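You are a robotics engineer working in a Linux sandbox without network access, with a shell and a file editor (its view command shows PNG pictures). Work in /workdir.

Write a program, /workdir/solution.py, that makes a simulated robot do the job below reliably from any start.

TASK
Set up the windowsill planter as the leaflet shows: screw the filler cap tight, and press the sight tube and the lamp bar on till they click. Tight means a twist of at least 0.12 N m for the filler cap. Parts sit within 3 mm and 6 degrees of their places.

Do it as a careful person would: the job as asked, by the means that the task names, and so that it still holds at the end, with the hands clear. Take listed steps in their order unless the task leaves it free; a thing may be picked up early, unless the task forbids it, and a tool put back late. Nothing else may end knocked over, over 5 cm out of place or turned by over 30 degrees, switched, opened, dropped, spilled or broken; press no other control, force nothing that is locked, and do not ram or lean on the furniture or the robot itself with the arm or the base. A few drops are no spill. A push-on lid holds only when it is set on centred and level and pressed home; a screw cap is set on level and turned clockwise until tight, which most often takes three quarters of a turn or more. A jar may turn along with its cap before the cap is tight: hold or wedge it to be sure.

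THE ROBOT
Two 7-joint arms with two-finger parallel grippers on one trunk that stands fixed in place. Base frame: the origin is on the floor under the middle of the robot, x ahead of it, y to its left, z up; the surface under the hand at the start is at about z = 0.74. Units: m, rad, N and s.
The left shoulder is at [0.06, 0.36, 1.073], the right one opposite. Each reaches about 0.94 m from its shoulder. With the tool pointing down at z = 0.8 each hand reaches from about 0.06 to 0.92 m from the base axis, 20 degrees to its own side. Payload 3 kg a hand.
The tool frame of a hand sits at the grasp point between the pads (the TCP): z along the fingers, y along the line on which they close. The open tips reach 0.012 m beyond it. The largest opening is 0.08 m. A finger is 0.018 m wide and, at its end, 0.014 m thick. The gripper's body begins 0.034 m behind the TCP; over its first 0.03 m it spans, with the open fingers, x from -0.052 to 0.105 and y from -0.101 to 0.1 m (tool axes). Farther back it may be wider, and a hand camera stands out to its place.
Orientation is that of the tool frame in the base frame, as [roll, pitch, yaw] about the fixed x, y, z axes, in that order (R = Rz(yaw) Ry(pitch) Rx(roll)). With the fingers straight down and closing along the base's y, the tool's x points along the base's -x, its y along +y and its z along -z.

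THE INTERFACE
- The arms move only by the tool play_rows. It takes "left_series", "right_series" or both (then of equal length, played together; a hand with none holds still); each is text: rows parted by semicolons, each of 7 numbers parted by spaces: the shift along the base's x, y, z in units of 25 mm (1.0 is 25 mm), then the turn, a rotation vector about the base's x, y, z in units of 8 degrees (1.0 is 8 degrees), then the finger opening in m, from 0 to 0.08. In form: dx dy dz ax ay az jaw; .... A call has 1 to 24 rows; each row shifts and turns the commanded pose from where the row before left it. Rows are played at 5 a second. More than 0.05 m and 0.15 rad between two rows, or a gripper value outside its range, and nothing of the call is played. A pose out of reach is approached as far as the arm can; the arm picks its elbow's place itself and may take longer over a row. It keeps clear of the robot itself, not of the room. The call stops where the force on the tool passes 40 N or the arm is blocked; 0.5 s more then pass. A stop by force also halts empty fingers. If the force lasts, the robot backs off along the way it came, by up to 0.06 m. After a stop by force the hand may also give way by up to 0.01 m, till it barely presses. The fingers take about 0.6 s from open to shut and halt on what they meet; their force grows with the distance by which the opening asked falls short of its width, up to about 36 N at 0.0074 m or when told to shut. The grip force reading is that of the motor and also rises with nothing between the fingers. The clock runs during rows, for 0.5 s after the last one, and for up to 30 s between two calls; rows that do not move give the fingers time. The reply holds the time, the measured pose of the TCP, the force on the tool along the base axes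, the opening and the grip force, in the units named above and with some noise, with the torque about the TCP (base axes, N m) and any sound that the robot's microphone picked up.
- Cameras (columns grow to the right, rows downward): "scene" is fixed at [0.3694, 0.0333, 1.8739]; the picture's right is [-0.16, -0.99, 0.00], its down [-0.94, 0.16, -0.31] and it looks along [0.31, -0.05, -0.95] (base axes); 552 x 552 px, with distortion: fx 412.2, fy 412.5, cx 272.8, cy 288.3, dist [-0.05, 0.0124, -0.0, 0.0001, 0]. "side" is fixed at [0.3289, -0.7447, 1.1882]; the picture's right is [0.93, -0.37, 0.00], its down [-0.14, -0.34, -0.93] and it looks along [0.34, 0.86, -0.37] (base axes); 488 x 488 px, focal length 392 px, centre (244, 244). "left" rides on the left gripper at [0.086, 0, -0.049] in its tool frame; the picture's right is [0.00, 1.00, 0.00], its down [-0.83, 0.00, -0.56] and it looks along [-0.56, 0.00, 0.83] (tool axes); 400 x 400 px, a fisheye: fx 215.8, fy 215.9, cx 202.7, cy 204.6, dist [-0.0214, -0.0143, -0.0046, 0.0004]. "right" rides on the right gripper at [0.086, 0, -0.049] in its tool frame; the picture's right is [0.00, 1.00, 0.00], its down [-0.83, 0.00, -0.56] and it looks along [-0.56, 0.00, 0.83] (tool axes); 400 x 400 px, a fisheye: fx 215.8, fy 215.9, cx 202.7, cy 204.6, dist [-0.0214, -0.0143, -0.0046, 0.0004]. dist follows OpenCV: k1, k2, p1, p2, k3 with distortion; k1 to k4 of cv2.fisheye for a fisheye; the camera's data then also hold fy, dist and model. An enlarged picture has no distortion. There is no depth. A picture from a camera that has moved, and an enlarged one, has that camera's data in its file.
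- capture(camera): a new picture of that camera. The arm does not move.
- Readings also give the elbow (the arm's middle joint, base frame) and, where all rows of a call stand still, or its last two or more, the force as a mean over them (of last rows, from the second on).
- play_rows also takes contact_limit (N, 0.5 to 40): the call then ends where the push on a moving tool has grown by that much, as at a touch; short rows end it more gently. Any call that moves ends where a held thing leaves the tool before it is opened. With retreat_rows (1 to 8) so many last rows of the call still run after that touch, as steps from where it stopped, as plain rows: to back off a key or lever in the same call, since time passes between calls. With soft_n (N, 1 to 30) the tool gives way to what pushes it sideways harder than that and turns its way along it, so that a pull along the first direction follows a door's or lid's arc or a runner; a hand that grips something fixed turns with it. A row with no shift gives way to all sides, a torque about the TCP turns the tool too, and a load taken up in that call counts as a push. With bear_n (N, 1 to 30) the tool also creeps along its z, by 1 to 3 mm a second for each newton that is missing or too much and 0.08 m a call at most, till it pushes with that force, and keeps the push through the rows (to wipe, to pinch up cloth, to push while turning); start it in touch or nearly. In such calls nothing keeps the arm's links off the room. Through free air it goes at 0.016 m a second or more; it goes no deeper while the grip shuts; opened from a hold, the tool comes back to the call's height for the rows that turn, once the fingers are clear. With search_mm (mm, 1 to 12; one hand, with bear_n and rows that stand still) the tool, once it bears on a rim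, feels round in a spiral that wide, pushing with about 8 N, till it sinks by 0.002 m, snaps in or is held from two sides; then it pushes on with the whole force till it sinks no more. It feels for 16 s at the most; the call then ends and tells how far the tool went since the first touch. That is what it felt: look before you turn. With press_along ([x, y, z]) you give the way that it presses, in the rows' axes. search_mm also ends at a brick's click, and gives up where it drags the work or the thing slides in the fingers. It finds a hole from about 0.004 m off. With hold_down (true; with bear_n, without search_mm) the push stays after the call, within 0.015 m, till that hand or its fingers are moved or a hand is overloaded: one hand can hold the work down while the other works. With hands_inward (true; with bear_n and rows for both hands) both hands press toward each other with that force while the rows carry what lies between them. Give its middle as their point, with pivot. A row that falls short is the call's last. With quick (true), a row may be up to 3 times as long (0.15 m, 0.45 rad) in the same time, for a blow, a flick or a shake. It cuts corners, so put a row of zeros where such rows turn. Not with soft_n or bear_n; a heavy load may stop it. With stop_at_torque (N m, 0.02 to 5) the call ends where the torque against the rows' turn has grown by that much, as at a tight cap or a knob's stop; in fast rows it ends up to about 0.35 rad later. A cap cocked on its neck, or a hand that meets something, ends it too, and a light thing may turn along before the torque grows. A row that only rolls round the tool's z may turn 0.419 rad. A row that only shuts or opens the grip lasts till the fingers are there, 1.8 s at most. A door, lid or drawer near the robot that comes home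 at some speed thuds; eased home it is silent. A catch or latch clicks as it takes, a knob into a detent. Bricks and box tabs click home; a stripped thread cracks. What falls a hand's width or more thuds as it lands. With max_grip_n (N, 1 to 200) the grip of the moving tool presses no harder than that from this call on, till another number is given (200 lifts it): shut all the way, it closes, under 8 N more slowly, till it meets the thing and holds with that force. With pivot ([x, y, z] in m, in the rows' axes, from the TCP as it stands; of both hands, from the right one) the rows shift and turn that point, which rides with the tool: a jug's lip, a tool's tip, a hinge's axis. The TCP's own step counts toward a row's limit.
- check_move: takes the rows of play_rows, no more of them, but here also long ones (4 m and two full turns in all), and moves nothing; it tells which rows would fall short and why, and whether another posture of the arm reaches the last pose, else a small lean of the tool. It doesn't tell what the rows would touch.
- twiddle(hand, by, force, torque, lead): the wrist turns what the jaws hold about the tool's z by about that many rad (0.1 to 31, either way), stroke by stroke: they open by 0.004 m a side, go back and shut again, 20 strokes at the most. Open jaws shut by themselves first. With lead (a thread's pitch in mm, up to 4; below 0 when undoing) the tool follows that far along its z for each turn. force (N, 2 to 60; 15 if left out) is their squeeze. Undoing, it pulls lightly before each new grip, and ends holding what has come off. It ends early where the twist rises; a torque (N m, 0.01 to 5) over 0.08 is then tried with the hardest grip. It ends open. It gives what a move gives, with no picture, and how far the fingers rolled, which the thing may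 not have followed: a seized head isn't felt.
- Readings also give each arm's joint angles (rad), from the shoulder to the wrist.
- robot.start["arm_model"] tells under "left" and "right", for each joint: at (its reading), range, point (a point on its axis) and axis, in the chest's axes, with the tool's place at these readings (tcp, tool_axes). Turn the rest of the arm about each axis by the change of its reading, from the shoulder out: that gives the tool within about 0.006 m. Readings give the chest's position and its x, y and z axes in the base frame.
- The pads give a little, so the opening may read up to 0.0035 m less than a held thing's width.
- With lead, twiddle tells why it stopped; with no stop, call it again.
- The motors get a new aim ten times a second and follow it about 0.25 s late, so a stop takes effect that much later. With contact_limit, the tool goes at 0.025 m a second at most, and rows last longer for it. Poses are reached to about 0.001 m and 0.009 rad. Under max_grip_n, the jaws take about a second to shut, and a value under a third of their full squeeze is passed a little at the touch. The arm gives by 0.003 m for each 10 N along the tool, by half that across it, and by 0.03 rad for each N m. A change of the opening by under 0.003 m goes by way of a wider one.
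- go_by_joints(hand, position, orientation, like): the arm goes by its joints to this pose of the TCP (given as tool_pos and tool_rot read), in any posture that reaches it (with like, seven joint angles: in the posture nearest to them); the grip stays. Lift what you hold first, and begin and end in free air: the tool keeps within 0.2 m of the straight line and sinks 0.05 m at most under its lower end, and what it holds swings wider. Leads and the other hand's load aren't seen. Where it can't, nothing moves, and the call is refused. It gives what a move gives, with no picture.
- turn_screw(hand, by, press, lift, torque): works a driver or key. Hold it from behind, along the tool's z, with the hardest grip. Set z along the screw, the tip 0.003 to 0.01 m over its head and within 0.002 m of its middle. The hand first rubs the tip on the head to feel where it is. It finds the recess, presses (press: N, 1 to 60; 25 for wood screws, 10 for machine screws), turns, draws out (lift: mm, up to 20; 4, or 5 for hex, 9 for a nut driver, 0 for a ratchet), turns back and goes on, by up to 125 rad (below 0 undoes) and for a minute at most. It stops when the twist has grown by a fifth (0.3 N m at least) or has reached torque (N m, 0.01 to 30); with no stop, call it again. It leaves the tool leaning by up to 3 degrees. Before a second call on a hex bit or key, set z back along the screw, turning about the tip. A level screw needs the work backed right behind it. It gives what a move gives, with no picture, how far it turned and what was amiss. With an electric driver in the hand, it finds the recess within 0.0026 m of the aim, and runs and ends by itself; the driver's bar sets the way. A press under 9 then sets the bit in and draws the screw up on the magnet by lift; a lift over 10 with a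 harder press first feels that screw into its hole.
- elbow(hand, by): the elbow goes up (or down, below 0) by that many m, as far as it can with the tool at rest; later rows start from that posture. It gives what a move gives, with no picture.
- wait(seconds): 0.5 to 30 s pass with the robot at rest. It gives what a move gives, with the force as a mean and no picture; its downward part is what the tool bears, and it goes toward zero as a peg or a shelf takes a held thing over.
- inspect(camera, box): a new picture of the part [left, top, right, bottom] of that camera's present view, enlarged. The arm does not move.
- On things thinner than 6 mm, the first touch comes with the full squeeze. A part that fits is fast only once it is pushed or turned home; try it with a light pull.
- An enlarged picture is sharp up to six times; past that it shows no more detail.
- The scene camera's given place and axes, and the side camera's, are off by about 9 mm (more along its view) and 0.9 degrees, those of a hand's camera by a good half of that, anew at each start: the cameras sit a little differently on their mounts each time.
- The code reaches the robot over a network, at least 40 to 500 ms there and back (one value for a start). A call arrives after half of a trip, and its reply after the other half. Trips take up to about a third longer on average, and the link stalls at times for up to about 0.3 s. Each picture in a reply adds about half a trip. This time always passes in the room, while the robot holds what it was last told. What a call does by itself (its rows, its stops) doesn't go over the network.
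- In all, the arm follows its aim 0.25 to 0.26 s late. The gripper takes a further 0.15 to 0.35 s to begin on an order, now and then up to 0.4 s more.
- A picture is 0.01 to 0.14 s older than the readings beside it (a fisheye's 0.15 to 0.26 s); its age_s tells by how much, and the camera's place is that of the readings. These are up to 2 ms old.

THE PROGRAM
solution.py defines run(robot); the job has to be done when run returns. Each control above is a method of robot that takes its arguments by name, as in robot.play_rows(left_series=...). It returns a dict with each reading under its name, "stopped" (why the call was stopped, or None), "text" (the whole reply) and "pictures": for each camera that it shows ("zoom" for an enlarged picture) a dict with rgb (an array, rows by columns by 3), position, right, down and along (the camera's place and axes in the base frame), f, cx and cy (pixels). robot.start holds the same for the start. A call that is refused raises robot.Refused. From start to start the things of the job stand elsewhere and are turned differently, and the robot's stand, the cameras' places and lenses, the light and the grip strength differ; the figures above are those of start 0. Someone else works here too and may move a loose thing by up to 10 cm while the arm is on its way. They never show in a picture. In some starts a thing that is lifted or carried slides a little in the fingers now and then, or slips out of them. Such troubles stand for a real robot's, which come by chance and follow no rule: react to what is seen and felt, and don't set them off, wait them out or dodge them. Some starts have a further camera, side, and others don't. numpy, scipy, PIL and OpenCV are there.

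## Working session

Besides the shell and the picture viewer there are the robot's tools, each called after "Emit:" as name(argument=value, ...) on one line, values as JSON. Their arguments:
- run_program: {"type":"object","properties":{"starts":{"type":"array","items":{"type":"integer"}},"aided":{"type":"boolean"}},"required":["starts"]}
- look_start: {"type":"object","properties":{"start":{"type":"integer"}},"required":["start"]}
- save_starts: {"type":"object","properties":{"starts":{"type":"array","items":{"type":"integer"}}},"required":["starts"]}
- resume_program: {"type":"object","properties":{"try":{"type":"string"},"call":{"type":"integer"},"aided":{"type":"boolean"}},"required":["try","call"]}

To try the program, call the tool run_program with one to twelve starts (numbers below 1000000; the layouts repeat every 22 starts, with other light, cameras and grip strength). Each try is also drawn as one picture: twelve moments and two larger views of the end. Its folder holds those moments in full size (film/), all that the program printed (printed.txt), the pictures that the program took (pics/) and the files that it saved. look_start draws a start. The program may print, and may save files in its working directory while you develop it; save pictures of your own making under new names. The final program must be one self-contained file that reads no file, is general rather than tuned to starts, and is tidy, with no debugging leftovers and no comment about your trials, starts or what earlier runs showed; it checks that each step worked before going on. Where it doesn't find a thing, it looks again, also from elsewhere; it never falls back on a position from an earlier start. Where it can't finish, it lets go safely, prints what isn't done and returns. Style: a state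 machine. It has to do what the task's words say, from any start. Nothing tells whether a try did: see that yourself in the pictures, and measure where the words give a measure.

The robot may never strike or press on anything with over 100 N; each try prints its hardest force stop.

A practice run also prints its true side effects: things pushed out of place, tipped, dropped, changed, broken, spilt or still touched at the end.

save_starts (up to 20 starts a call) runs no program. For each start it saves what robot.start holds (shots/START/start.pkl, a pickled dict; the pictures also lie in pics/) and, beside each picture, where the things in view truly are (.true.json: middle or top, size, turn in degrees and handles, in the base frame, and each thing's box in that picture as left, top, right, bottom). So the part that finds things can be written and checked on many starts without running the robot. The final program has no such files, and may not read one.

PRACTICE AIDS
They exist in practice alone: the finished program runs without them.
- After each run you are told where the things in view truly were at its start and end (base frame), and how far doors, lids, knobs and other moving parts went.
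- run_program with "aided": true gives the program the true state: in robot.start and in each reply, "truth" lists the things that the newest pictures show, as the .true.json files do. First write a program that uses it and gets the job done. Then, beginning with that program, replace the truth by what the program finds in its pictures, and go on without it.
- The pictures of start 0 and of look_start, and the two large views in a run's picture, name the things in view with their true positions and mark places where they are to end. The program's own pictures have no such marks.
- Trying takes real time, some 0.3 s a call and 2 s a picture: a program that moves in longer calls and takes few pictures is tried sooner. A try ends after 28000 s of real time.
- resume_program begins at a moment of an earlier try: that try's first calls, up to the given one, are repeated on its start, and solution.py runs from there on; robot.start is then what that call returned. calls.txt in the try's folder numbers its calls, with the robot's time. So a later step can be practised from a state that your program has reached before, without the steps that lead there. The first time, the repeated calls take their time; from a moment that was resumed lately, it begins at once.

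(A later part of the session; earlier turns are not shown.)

```bash
cd /workdir; ls; ls dev tmp | head -120; wc -l dev/*.py; cat dev/a_head.py dev/b_shapes.py
```

```text
dev
pics
runs
shots
solution.py
start0
tmp
dev:
a_head.py
b_shapes.py
b_view.py
base0.py
c_find.py
d_arm.py
e_plan.py
t_common.py
vis0.py

tmp:
cal1.py
g3.py
geo.py
geo2.py
ik.py
ims.pkl
lib.py
loop.py
m1.png
m2.png
mont.py
mount22.pkl
mount34.pkl
mount36.pkl
mount38.pkl
mount43.pkl
o22.png
o25.png
o26.png
o27.png
o29.png
o34.png
o36.png
o37.png
o38.png
o41.png
o43.png
t1.py
t_cal.py
t_find.py
t_parts.py
t_plan.py
t_shape.py
tab.py
  109 dev/a_head.py
  118 dev/b_shapes.py
  215 dev/b_view.py
   58 dev/base0.py
  163 dev/c_find.py
  188 dev/d_arm.py
  247 dev/e_plan.py
   41 dev/t_common.py
   83 dev/vis0.py
 1222 total
"""Sets up the windowsill planter in the order of its leaflet.

Every part goes through the same states: find it, plan a grasp, pick it up, look at it in the
fingers, carry it, seat it and check it. Things are found by colour and then measured by fitting
their outlines to the pictures of the hand cameras, which are first calibrated on the tank.
"""
import functools
import itertools
from dataclasses import dataclass, field, replace

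import cv2
import numpy as np

TABLE = 0.74
UP = np.array([0.0, 0.0, 1.0])
DOWN = np.diag([-1.0, 1.0, -1.0])
HANDS = ("left", "right")


class Trouble(Exception):
    """A step did not go as it should."""


# ---------------------------------------------------------------- geometry

def vec(*values):
    return np.array(values, float)


def unit(v):
    return v / (np.linalg.norm(v, axis=-1, keepdims=True) + 1e-12)


def norm(v):
    return float(np.linalg.norm(v))


def wrap(angle, period=2 * np.pi):
    return (angle + period / 2) % period - period / 2


def turn(rotvec):
    return cv2.Rodrigues(np.array(rotvec, float))[0]


def turn_of(rotation):
    """Rotation vector of a rotation by less than half a turn."""
    skew = vec(rotation[2, 1] - rotation[1, 2], rotation[0, 2] - rotation[2, 0],
               rotation[1, 0] - rotation[0, 1]) / 2
    return unit(skew) * np.arctan2(norm(skew), (np.trace(rotation) - 1) / 2)


def about_z(angle):
    return turn((0, 0, angle))


@dataclass
class Frame:
    """A rigid placement: origin p and axes R."""
    p: np.ndarray
    R: np.ndarray = field(default_factory=lambda: np.eye(3))

    def __matmul__(self, other):
        return Frame(self.p + self.R @ other.p, self.R @ other.R)

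    def out(self, points):
        return np.asarray(points) @ self.R.T + self.p

    def into(self, points):
        return (np.asarray(points) - self.p) @ self.R

    def inverse(self):
        return Frame(-self.R.T @ self.p, self.R.T)

    def moved(self, shift):
        return Frame(self.p + shift, self.R)

    def raised(self, height):
        return self.moved(height * UP)

    def nudged(self, step):
        """Shifted by step[:3] and turned by step[3:], both along its own axes."""
        return self @ Frame(step[:3], turn(step[3:]))

    @property
    def yaw(self):
        return float(np.arctan2(-self.R[0, 1], self.R[1, 1]))

    @property
    def tilt(self):
        return float(np.arccos(np.clip(self.R[2, 2], -1, 1)))


def freedoms(frame, pivot=None, x=0.0, y=0.0, z=0.0, roll=0.0, pitch=0.0, yaw=0.0):
    """Shifts along and turns about a pivot's axes (by default the base's), each as a nudge of a frame."""
    pivot = frame.inverse() @ (pivot or Frame(frame.p))
    shifts = [(*size * axis, 0, 0, 0) for size, axis in zip((x, y, z), pivot.R.T) if size]
    turns = [(*np.cross(pivot.p, size * axis), *size * axis) for size, axis in zip((roll, pitch, yaw), pivot.R.T) if size]
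    return np.array(shifts + turns)


def upright(x, y, z, yaw=0.0):
    return Frame(vec(x, y, z), about_z(yaw))


def tool_axes(yaw, lean=0.0):
    """Fingers down; a positive lean swings them toward the hand camera's side."""
    return about_z(yaw) @ turn((0, lean, 0)) @ DOWN



# ---------------------------------------------------------------- shapes (sizes given in mm)

class Solid:
    """A convex upright piece: a rounded oblong whose sides step in with the height.

    The profile lists (height, inset). A solid without a colour is only a line to be seen.
    """

    def __init__(self, colour, half, corner, profile, at=(0, 0)):
        self.colour = colour
        self.half, self.corner, self.at = vec(*half) / 1000, corner / 1000, vec(*at) / 1000
        self.profile = np.array(profile, float) / 1000
        self.low, self.high = self.profile[[0, -1], 0]
        self.points = np.vstack([self.loop(z, inset) for z, inset in self.profile])

    def loop(self, z, inset):
        angle = (np.arange(40) + 0.5) * np.pi / 20
        way = np.column_stack([np.cos(angle), np.sin(angle)])
        corner = max(self.corner - inset, 0)
        flat = self.at + np.sign(way) * (self.half - inset - corner) + corner * way
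        return np.column_stack([flat, np.full(len(flat), z)])

    def inset(self, z):
        return float(np.interp(z, *self.profile.T))

    def altered(self, floor=-1.0, lift=0.0):
        """The part of it that lies above a floor, lifted."""
        floor = max(floor, self.low)
        profile = np.array([(floor, self.inset(floor)), *self.profile[self.profile[:, 0] > floor]]) + (lift, 0)
        return Solid(self.colour, 1000 * self.half, 1000 * self.corner, 1000 * profile, 1000 * self.at)

    def skin(self):
        """Points spread over its sides and top."""
        gap = max(0.005, self.half.min() / 8)
        rings = [self.loop(z, self.inset(z)) for z in np.arange(self.high, self.low, -3 * gap)]
        rings += [self.loop(self.high, inset) for inset in np.arange(2 * gap, self.half.min(), 2 * gap)]
        points = []
        for ring in rings:
            ring = np.vstack([ring, ring[:1]])
            along = np.cumsum([0, *np.linalg.norm(np.diff(ring, axis=0), axis=1)])
            points += [np.column_stack([np.interp(np.arange(0, along[-1], gap), along, axis) for axis in ring.T])]
        return np.vstack(points)

    def distance(self, points):
        """From each point; zero within."""
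        x, y = (np.maximum(np.abs(points[:, i] - self.at[i]) - self.half[i] + self.corner, 0) for i in (0, 1))
        height = np.maximum(self.low - points[:, 2], points[:, 2] - self.high)
        return np.hypot(np.maximum(np.hypot(x, y) - self.corner, 0), np.maximum(height, 0))


def turned(colour, *profile, at=(0, 0)):
    """A round piece from its (height, radius) pairs."""
    widest = max(radius for _, radius in profile)
    return Solid(colour, (widest, widest), widest, [(z, widest - radius) for z, radius in profile], at)


def block(colour, half, low, high, at=(0, 0), corner=0.5):
    return Solid(colour, half, corner, [(low, 0), (high, 0)], at)


WELL, NECK, SOCKET, FIN, LAMP_BLOCK = (-124, -7.5), (124, -7.5), (0, 72), (0, 34), (0, 43.2)
HOLES = ((-70, -7.5), (0, -7.5), (70, -7.5))

SHAPES = {
    "tank": [Solid("white", (150, 58), 7, [(0, 2), (2, 0), (60, 0), (61, 0.7)]),
             block("white", (11.3, 11.3), 0, 54, SOCKET),
             block(None, (147, 55), 61, 61, corner=4)],
    "float": [turned("white", (0, 11.4), (2.4, 13.8), (20.6, 13.8), (21.6, 12.8)),
              turned("red", (22, 5.85), (78.2, 5.85), (79.8, 4.3))],
    "deck": [block("green", (149.8, 57.9), 7, 10.7, corner=8),
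             block("green", (30, 6), 10.7, 24, FIN, corner=3),
             turned("green", (10.7, 12), (19, 12), at=WELL),
             turned("green", (10.7, 13), (21, 13), at=NECK),
             *[turned("hole", (z, 21.3), at=hole) for hole in HOLES for z in (6.7, 10.7)]],
    "cap": [turned("orange", (0, 17.4), (15, 17.4), (16, 16.4))],
    "tube": [turned("clear", (0, 15.1), (49, 15.1), (50, 14.3))],
    "pot": [turned("dark", (0, 16.8), (32.6, 20.6)), turned("dark", (32.6, 23.35), (41.2, 23.35), (42.5, 22))],
    "seedling": [turned("dark", (0, 12.2), (1, 13), (46.8, 15.5))],
    "dome": [turned("clear", (0, 27.55), (38, 27.55), (47, 25.3), (52.4, 16)),
             turned("leaf", (52.4, 7.35), (62.5, 7.35), (64.5, 5.4))],
    "post": [block("metal", (7.9, 7.9), 0, 190.5), block("dark", (4.8, 4.8), 190.5, 203)],
    "bar": [block("white", (110, 17.8), 2, 10.2, (0, -36.4), corner=10.5),
            block("white", (9, 26), 1, 11.3, (0, 7)),
            block("white", (11, 11), 0.3, 17.5, LAMP_BLOCK)],
    "leaflet": [block("white", (210, 44), -1, 0, (0, 44)), block(None, (300, 100), -1, -1, (0, 180))],
    "yellow tray": [block("yellow", (168, 130), 0, 10, corner=12)],
    "blue tray": [block("blue", (168, 130), 0, 10, corner=12)],
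}


def walls(length, width, height):
    return [block("wall", half, 0, height, (side * x, side * y)) for side in (-1, 1)
            for half, x, y in (((length, 1.5), 0, width - 1.5), ((1.5, width), length - 1.5, 0))]


# What the hand has to keep clear of, where that differs from what is seen.
BULK = {**{kind: [solid for solid in solids if solid.colour not in (None, "hole")] for kind, solids in SHAPES.items()},
        "tank": walls(150, 58, 61) + SHAPES["tank"][1:2],
        "seedling": SHAPES["seedling"] + [turned("leaf", (47, 16), (68, 16))],
        "leaflet": [block("white", (210, 149), -120, 0, (0, 149))],
        "wall": [block("white", (700, 200), 0, 400, (0, 200))],
        "yellow tray": walls(168, 130, 11), "blue tray": walls(168, 130, 11)}
SKIN = {kind: np.vstack([solid.skin() for solid in solids]) for kind, solids in BULK.items()}

# The gripper's blocks stand in a frame whose z points back from the TCP, x away from the camera.
BACKWARD = Frame(np.zeros(3), DOWN)
HAND_BODY = [block("hand", (24, 102), 34, 112, corner=10), block("hand", (14, 17), 42, 82, (38, 0))]
HAND_CAMERA = block("hand", (41, 21), 41, 95, (-64, 0))


@functools.cache
def finger_blocks(opening):
    """The fingers at an opening in mm."""
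    return [solid for side in (-1, 1) for solid in (
        block("hand", (9, 7), -12.3, 9, (0, side * (opening / 2 + 7))),
        block("hand", (10.5, 10), 9, 34, (0, side * (opening / 2 + 17.5))))]
```

```bash
cd /workdir; cat dev/b_view.py dev/c_find.py
```

```text
# ---------------------------------------------------------------- measuring by outlines

MOUNT_SPREAD = vec(0.005, 0.005, 0.007, 0.012, 0.012, 0.012)


class View:
    """A picture and the place of its camera, corrected by what is known of the mount."""

    def __init__(self, picture, mount=np.zeros(6)):
        self.rgb = np.asarray(picture["rgb"], np.float32)
        u, _, vt = np.linalg.svd(np.array([picture[key] for key in ("right", "down", "along")], float).T)
        self.given = Frame(vec(*picture["position"]), u @ vt)
        self.camera = self.given.nudged(mount)
        self.focal = vec(picture["f"], picture.get("fy", picture["f"]))
        self.centre = vec(picture["cx"], picture["cy"]) - 0.5
        self.size = vec(*self.rgb.shape[1::-1])
        self.fisheye = picture.get("model") == "fisheye"
        self.bend = vec(*picture.get("dist", np.zeros(5)))
        self.smooth = cv2.GaussianBlur(self.rgb, (0, 0), 0.8)
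        self.screens, self.fields = [], {}

    def project(self, points):
        local = self.camera.into(points)
        if self.fisheye:
            side = np.linalg.norm(local[..., :2], axis=-1, keepdims=True) + 1e-12
            angle = np.arctan2(side, local[..., 2:])
            spread = np.polyval([*self.bend[3::-1], 1], np.minimum(angle, 1.5) ** 2)
            flat = local[..., :2] / side * angle * spread
        else:
            flat = local[..., :2] / np.maximum(local[..., 2:], 1e-3)
            square = np.minimum(np.sum(flat ** 2, -1, keepdims=True), 2)
            flat = flat * np.polyval([*self.bend[[4, 1, 0]], 1], square)
        return flat * self.focal + self.centre

    def pixel(self, point):
        """The width of a pixel at a point."""
        return norm(point - self.camera.p) / self.focal[0]

    def shows(self, pixels):
        inside = np.all((pixels > 3) & (pixels < self.size - 4), axis=-1)
        if self.fisheye:
            inside &= np.linalg.norm(pixels - self.centre, axis=-1) < 0.6 * self.size[0]
        return inside

    def box(self, points, margin):
        """A square within the picture that holds some points."""
        pixels = np.clip(self.project(points), 0, self.size - 1)
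        side = min(np.ptp(pixels, axis=0).max() + 2 * margin, self.size.min() - 1)
        corner = np.clip((pixels.min(0) + pixels.max(0) - side) / 2, 0, self.size - 1 - side)
        return [int(value) for value in (*corner, *corner + int(side))]

    def edge_field(self, blur):
        """Strength (0 to 1) and doubled direction of the edge at each pixel."""
        blur = 1.4 ** round(np.log(blur) / np.log(1.4))
        if blur not in self.fields:
            soft = cv2.GaussianBlur(self.rgb, (0, 0), blur)
            gx, gy = (cv2.Sobel(soft, -1, *order) * blur / 8 for order in ((1, 0), (0, 1)))
            total = np.sum(gx * gx + gy * gy, 2) + (0.02 * (soft.mean(2) + 30)) ** 2
            self.fields[blur] = np.dstack([np.sum(gx * gx - gy * gy, 2), 2 * np.sum(gx * gy, 2)]) / total[..., None]
        return self.fields[blur]


def sample(image, pixels):
    pixels = pixels.astype(np.float32)
    return cv2.remap(image, pixels[..., 0], pixels[..., 1], cv2.INTER_LINEAR, borderMode=cv2.BORDER_REPLICATE)


class Shadow:
    """The convex patch that a solid covers as seen from a camera."""

    def __init__(self, solid, frame, camera):
        self.eye = camera.p
        self.points = frame.out(solid.points)
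        rays = unit(self.points - self.eye)
        ahead = unit(rays.mean(0))
        across = unit(np.cross(ahead, vec(0.6, 0.79, 0.1)))
        flat = rays @ np.array([across, np.cross(ahead, across)]).T / np.maximum(rays @ ahead, 0.02)[:, None]
        self.rim = cv2.convexHull(flat.astype(np.float32), returnPoints=False)[:, 0]
        self.rays = rays[self.rim]
        walls = unit(np.cross(self.rays, np.roll(self.rays, -1, 0)))
        self.walls = walls * -np.sign(walls @ ahead)[:, None]

    def covers(self, points, margin):
        return np.max((points - self.eye) @ self.walls.T, axis=1) < margin

    def border(self, spacing):
        """Points along the rim, that angle apart, and the rim's direction at each."""
        steps = np.linalg.norm(np.roll(self.rays, -1, 0) - self.rays, axis=1)
        ends = np.cumsum(steps)
        along = np.arange(spacing / 2, ends[-1], spacing)
        index = np.searchsorted(ends, along)
        start = self.points[self.rim]
        run = (np.roll(start, -1, 0) - start)[index]
        return start[index] + run * (1 - (ends[index] - along) / steps[index])[:, None], unit(run)


def outline(view, solids, frame):
    """The visible edges of a shape: points in its own frame, their pixels and their normals."""
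    shadows = [Shadow(solid, frame, view.camera) for solid in solids]
    length = sum(np.linalg.norm(np.diff(shadow.rays, axis=0), axis=1).sum() for shadow in shadows)
    screens = [Shadow(solid, place, view.camera) for solid, place in view.screens]
    points, runs = [], []
    for solid, shadow in zip(solids, shadows):
        border, run = shadow.border(max(length / 260, 1.5 / view.focal[0]))
        keep = view.shows(view.project(border))
        for other, patch in zip(solids, shadows):
            if other is solid or other.colour is None:
                continue
            if other.colour == "hole":
                if solid.colour == "hole" and norm(other.at - solid.at) < 0.001:
                    keep &= patch.covers(border, 0.0)
            elif other.colour == solid.colour or (other.high > solid.high + 0.0043 and other.colour != "clear"):
                keep &= ~patch.covers(border, 0.0005)
        if solid.colour is None:
            inward = -4 * view.pixel(frame.p)
            keep &= np.any([patch.covers(border, inward) for patch in shadows], axis=0)
        for patch in screens:
            keep &= ~patch.covers(border, 0.0015)
        points.append(border[keep])
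        runs.append(run[keep])
    points, runs = np.vstack(points), np.vstack(runs)
    pixels = view.project(points)
    tangents = unit(view.project(points + 1e-4 * runs) - pixels)
    return frame.into(points), pixels, tangents[:, ::-1] * (1, -1)


def match(view, solids, frame, ranges):
    """Tries a shape at all nudges within ranges (6-vectors); gives the best frame and its edge score."""
    points, pixels, normals = outline(view, solids, frame)
    if len(points) < 12:
        return frame, 0.0
    slopes = [(view.project(frame.nudged(1e-3 * reach).out(points)) - pixels) / 1e-3 for reach in ranges]
    spans = [np.abs(slope).max() for slope in slopes]
    blur = max(1.0, (np.prod(spans) / 500) ** (1 / len(spans)), max(spans) / 25)
    steps = [np.linspace(-1, 1, 2 * int(np.ceil(span / blur)) + 1) for span in spans]
    shares = np.array(list(itertools.product(*steps)))
    tried = pixels + np.tensordot(shares, slopes, 1)
    doubled = np.column_stack([normals[:, 0] ** 2 - normals[:, 1] ** 2, 2 * normals.prod(1)])
    scores = np.mean(np.sum(sample(view.edge_field(blur), tried) * doubled, 2), 1)
    best = np.argmax(scores - 0.02 * np.sum(shares ** 2, 1))
    return frame.nudged(shares[best] @ ranges), float(scores[best])


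def edges_near(view, pixels, normals, reach):
    """The nearest clear edge along each normal: its pixel and a weight."""
    steps = np.arange(-reach - 1.5, reach + 1.51, 0.5)
    line = pixels[:, None] + steps[:, None] * normals[:, None]
    along = (normals[:, ::-1] * (1, -1))[:, None]
    colours = sum(sample(view.smooth, line + k * along) for k in (-2, -1, 0, 1, 2)) / 5
    slope = np.linalg.norm(colours[:, 2:] - colours[:, :-2], axis=2)
    before, here, after = slope[:, :-2], slope[:, 1:-1], slope[:, 2:]
    offsets = steps[2:-2]
    worth = (here >= before) * (here > after) * np.minimum(here, 20) * np.exp(-(offsets / reach) ** 2)
    pick = np.arange(len(pixels)), worth.argmax(1)
    between = 0.25 * (before - after) / np.minimum(before - 2 * here + after, -1e-6)
    strength = here[pick] / (0.012 * (colours.mean((1, 2)) + 30))
    weight = (worth[pick] > 0) * np.clip((strength - 1) / 2, 0, 1)
    return pixels + (offsets[pick[1]] + np.clip(between[pick], -0.5, 0.5))[:, None] * normals, weight


def refine(views, solids, frame, ways, firsts=None, mount=None):
    """Fits a shape's outline to the edges in the views; ways are the nudges that it may well be off by.

    firsts are separate first guesses for the views. A mount, where given, is fitted too, in place.
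    Gives the frame and the share of the outline that lies on an edge.
    """
    count = len(ways)
    state = np.concatenate([np.zeros(count), np.zeros(0) if mount is None else mount / MOUNT_SPREAD])
    support = 0.0

    def placed(values):
        if mount is not None:
            for view in views:
                view.camera = view.given.nudged(values[count:] * MOUNT_SPREAD)
        return frame.nudged(values[:count] @ ways)

    for number, reach in enumerate((0.003, 0.002, 0.0013, 0.001, 0.001)):
        now, seen = placed(state), []
        for index, view in enumerate(views):
            points, pixels, normals = outline(view, solids, firsts[index] if firsts and not number else now)
            if len(points) >= 8:
                size = view.pixel(now.out(points.mean(0)))
                span = max(reach / size, reach * 1500)
                found, weight = edges_near(view, pixels, normals, span)
                seen.append((view, points, found, normals / span, weight, np.full(len(points), span * size)))
        if not seen:
            return frame, 0.0

        def misfit(values):
            at = placed(values)
            return np.concatenate([np.sum((view.project(at.out(points)) - found) * normals, 1)
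                                   for view, points, found, normals, *_ in seen])

        weight, scale = (np.concatenate(column) for column in list(zip(*seen))[4:])
        error = misfit(state)
        slopes = np.column_stack([(misfit(state + 1e-3 * way) - error) / 1e-3 for way in np.eye(len(state))])
        trust = weight * 40 * len(seen) / len(weight) * (scale / 0.0004) ** 2
        step = np.zeros(len(state))
        for attempt in range(8):
            doubt = 1 if firsts and number + attempt == 0 else (1 + ((error + slopes @ step) / 0.45) ** 2) ** 2
            normal = slopes.T @ (slopes * (trust / doubt)[:, None]) + np.eye(len(state))
            step = -np.linalg.solve(normal, slopes.T @ (trust / doubt * error) + state)
        state += step
        support = float(np.mean(np.minimum(2 * weight, 1) * (np.abs(error + slopes @ step) < 0.6)))
    if mount is not None:
        mount[:] = state[count:] * MOUNT_SPREAD
    return placed(state), support


def locate(views, solids, frame, ways, slack):
    """Matches a shape in the first view within the slack nudges, then refines it in all."""
    rough, _ = match(views[0], solids, frame, slack)
    return refine(views, solids, rough, ways)


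# ---------------------------------------------------------------- finding by colour

# Ranges of log(red / green), log(blue / green) and log(brightness), each against the wood's.
COLOURS = {
    "white": ((-0.25, -0.08), (0.14, 0.33), (-0.25, 2)),
    "red": ((0.42, 2), (-0.02, 0.5), (-1.5, 1)),
    "orange": ((0.13, 0.48), (-0.7, -0.02), (-0.8, 0.6)),
    "green": ((-0.8, -0.35), (-0.3, 0.1), (-1.2, -0.1)),
    "leaf": ((-0.62, -0.28), (-0.45, -0.01), (-0.38, 0.7)),
    "dark": ((-0.27, 0.07), (0.06, 0.36), (-3, -0.36)),
    "yellow": ((-0.18, 0.04), (-0.5, -0.16), (-0.8, 0.4)),
    "wood": ((-0.08, 0.12), (-0.12, 0.1), (-0.7, 0.6)),
    "blue": ((-0.52, -0.27), (0.35, 0.65), (-0.7, 0.5)),
}
LEAFLET_SLOPE = np.radians(60)
HALF_TURN = upright(0, 0, 0, np.pi)


def wood_colour(views):
    colours = np.vstack([view.smooth[::4, ::4].reshape(-1, 3) for view in views])
    red, green, blue = np.log(colours + 8).T
    woody = (abs(red - green - 0.26) < 0.18) & (abs(blue - green + 0.35) < 0.2) & (green > 4)
    return np.median(colours[woody] if woody.any() else colours, axis=0)


def colour_shares(colours, wood, name):
    """How well each colour belongs to the named class, from 0 to 1."""
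    red, green, blue = np.moveaxis(np.log((colours + 8) / (wood + 8)), -1, 0)
    traits = red - green, blue - green, (red + green + blue) / 3
    if name == "clear":
        near = 1 - np.hypot(traits[0] + 0.22, traits[1] - 0.27) / 0.55
        rough = cv2.blur(np.abs(traits[2] - cv2.blur(traits[2], (11, 11))), (11, 11))
        return 2 * np.prod(np.clip([near, 2 - np.abs(traits[2] - 0.02) / 0.17, 2 - rough / 0.05], 0, 1), axis=0)
    inside = np.min([np.minimum(trait - low, high - trait) for trait, (low, high) in zip(traits, COLOURS[name])], 0)
    return np.clip(0.5 + inside / 0.06, 0, 1)


class Overhead(View):
    """Pictures from one place, redrawn as if the camera looked straight down on a part of the table."""

    def __init__(self, views, wood, low, high, grain=0.0015):
        eye = views[0].camera.p
        xs, ys = (np.arange(high[i], low[i], -grain) for i in (0, 1))
        ground = np.stack(np.broadcast_arrays(xs[:, None], ys[None], TABLE), -1)
        rgb = np.full(ground.shape, wood, np.float32)
        for view in views:
            pixels = view.project(ground)
            seen = view.shows(pixels)
            for solid, place in view.screens:
                seen[seen] = ~Shadow(solid, place, view.camera).covers(ground[seen], 0.008)
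            rgb[seen] = sample(view.rgb, pixels)[seen]
        super().__init__(dict(rgb=rgb, position=eye, right=(0, -1, 0), down=(-1, 0, 0), along=-UP,
                              f=(eye[2] - TABLE) / grain,
                              cx=(ys[0] - eye[1]) / grain + 0.5, cy=(xs[0] - eye[0]) / grain + 0.5))
        self.wood, self.ground, self.grain, self.shares = wood, ground, grain, {}

    def share(self, colour):
        if colour not in self.shares:
            self.shares[colour] = colour_shares(self.rgb, self.wood, colour).astype(np.float32)
        return self.shares[colour]

    def bare(self, points):
        """Whether nothing but wood is seen under and around some points."""
        middle = points.mean(0)
        flat = np.vstack([points, points + 0.02 * unit((points - middle) * (1, 1, 0))])
        return sample(self.share("wood"), self.project(flat * (1, 1, 0) + TABLE * UP)[None]).mean() > 0.93

    def layer(self, colour, z, coarse):
        """A colour class as it would lie at height z, on every coarse-th point of the ground."""
        share = cv2.blur(self.share(colour), (coarse | 1, coarse | 1))
        return sample(share, self.project(self.ground[::coarse, ::coarse] + (z - TABLE) * UP))

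    def response(self, solids, rest, coarse):
        """For each ground point, how well the colours say that the shape rests there like that."""
        grain = self.grain * coarse
        reach = max(np.abs(rest.out(solid.points)[:, :2]).max() for solid in solids)
        band = int(round((0.007 + 0.06 * reach) / grain))
        middle = int(reach / grain) + band + 2
        stencil = np.zeros((2 * middle + 1,) * 2, np.uint8)
        colours = sorted({solid.colour for solid in solids} & {"clear", *COLOURS})
        heights = {colour: [] for colour in colours}
        marks = {None: 99, "hole": 0, **{colour: mark for mark, colour in enumerate(colours, 1)}}
        for solid in sorted(solids, key=lambda solid: ((solid.colour == "hole") - (solid.colour is None), solid.high)):
            points = rest.out(solid.points)
            hull = cv2.convexHull(np.int32(16 * (middle - points[:, 1::-1] / grain)))
            cv2.fillConvexPoly(stencil, hull, marks.get(solid.colour, 0), shift=4)
            heights.get(solid.colour, []).append(points[:, 2].mean())
        answers = []
        for colour in colours:
            inner = np.float32(stencil == marks[colour])
            outer = cv2.dilate(inner, cv2.getStructuringElement(cv2.MORPH_ELLIPSE, (2 * band + 1,) * 2)) - inner
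            outer[stencil == marks[None]] = 0
            if inner.any() and (colour != "clear" or len(colours) == 1):
                answers.append(cv2.filter2D(self.layer(colour, np.mean(heights[colour]), coarse), -1,
                                            inner / inner.sum() - outer / outer.sum()))
        return np.mean(answers, 0)

    def search(self, kind, rests, allowed=lambda frame: True, count=6):
        """The likeliest places of a shape, best first, as (worth, frame)."""
        solids = SHAPES[kind]
        span = max(solid.half.max() for solid in solids if solid.colour)
        coarse = 4 if span > 0.05 else 1
        answers = np.array([self.response(solids, rest, coarse) for rest in rests])
        ground = self.ground[::coarse, ::coarse] * (1, 1, 0)
        rim = int(0.02 / self.grain / coarse)
        best = np.pad(answers.max(0)[rim:-rim, rim:-rim], rim)
        peaks = np.argwhere((best == cv2.dilate(best, np.ones((9, 9)))) & (best > 0.12))
        clutter = cv2.blur(np.linalg.norm(self.edge_field(1), axis=2), (41, 41)) if kind == "tube" else 0 * best
        slack, swivel = 0.008 + 0.08 * span, 0.09 * (len(rests) > 1)
        found = []
        for row, column in sorted(peaks.tolist(), key=lambda peak: -best[tuple(peak)])[:200]:
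            frame = rests[answers[:, row, column].argmax()].moved(ground[row, column])
            if len(found) < count and allowed(frame):
                guesses = [frame, frame @ HALF_TURN] if kind in ("tank", "deck") else [frame]
                frame, edges = max((match(self, solids, guess, freedoms(guess, x=slack, y=slack, yaw=swivel))
                                    for guess in guesses), key=lambda answer: answer[1])
                found.append((edges + best[row, column] - 1.2 * max(clutter[row, column] - 0.5, 0), frame))
        return sorted(found, key=lambda entry: -entry[0])


def standing(kind):
    """The ways in which a shape may stand on the table, at the base frame's origin."""
    if kind == "leaflet":
        return [Frame(TABLE * UP, about_z(yaw - np.pi / 2) @ turn((LEAFLET_SLOPE, 0, 0))) for yaw in (-0.1, 0, 0.1)]
    whole = {"tank": 2, "deck": 2, "bar": 2, "yellow tray": 1, "blue tray": 1}.get(kind, 0.01) * np.pi
    return [upright(0, 0, TABLE + 0.002, yaw) for yaw in np.arange(0, whole, np.pi / 20)]


@dataclass(eq=False)
class Thing:
    kind: str
    frame: Frame

    @property
    def skin(self):
        return self.frame.out(SKIN[self.kind])

    def near(self, point, margin):
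        """Whether a point lies over or under the thing, or within a margin of that."""
        hull = cv2.convexHull(self.skin[:, :2].astype(np.float32))
        return cv2.pointPolygonTest(hull, (float(point[0]), float(point[1])), True) > -margin


SOUGHT = {"tank": 1, "deck": 1, "bar": 1, "leaflet": 1, "yellow tray": 1, "blue tray": 1,
          "pot": 3, "float": 1, "cap": 1, "dome": 3, "seedling": 3, "post": 1, "tube": 1}


def recognise(overhead, wanted, known=()):
    """Finds so many things of each kind where none of the known ones stands."""
    things = list(known)

    def free(frame):
        return frame.p[0] < 1.02 and not any(thing.near(frame.p, 0.008) for thing in things if "tray" not in thing.kind)

    for kind, count in wanted.items():
        allowed = (lambda frame: True) if "tray" in kind else free
        for worth, frame in overhead.search(kind, standing(kind), allowed, 30 if kind == "tube" else 3 * count + 2):
            if count and worth > 0.9 and allowed(frame):
                things.append(Thing(kind, frame))
                count -= 1
    return things[len(known):]
```

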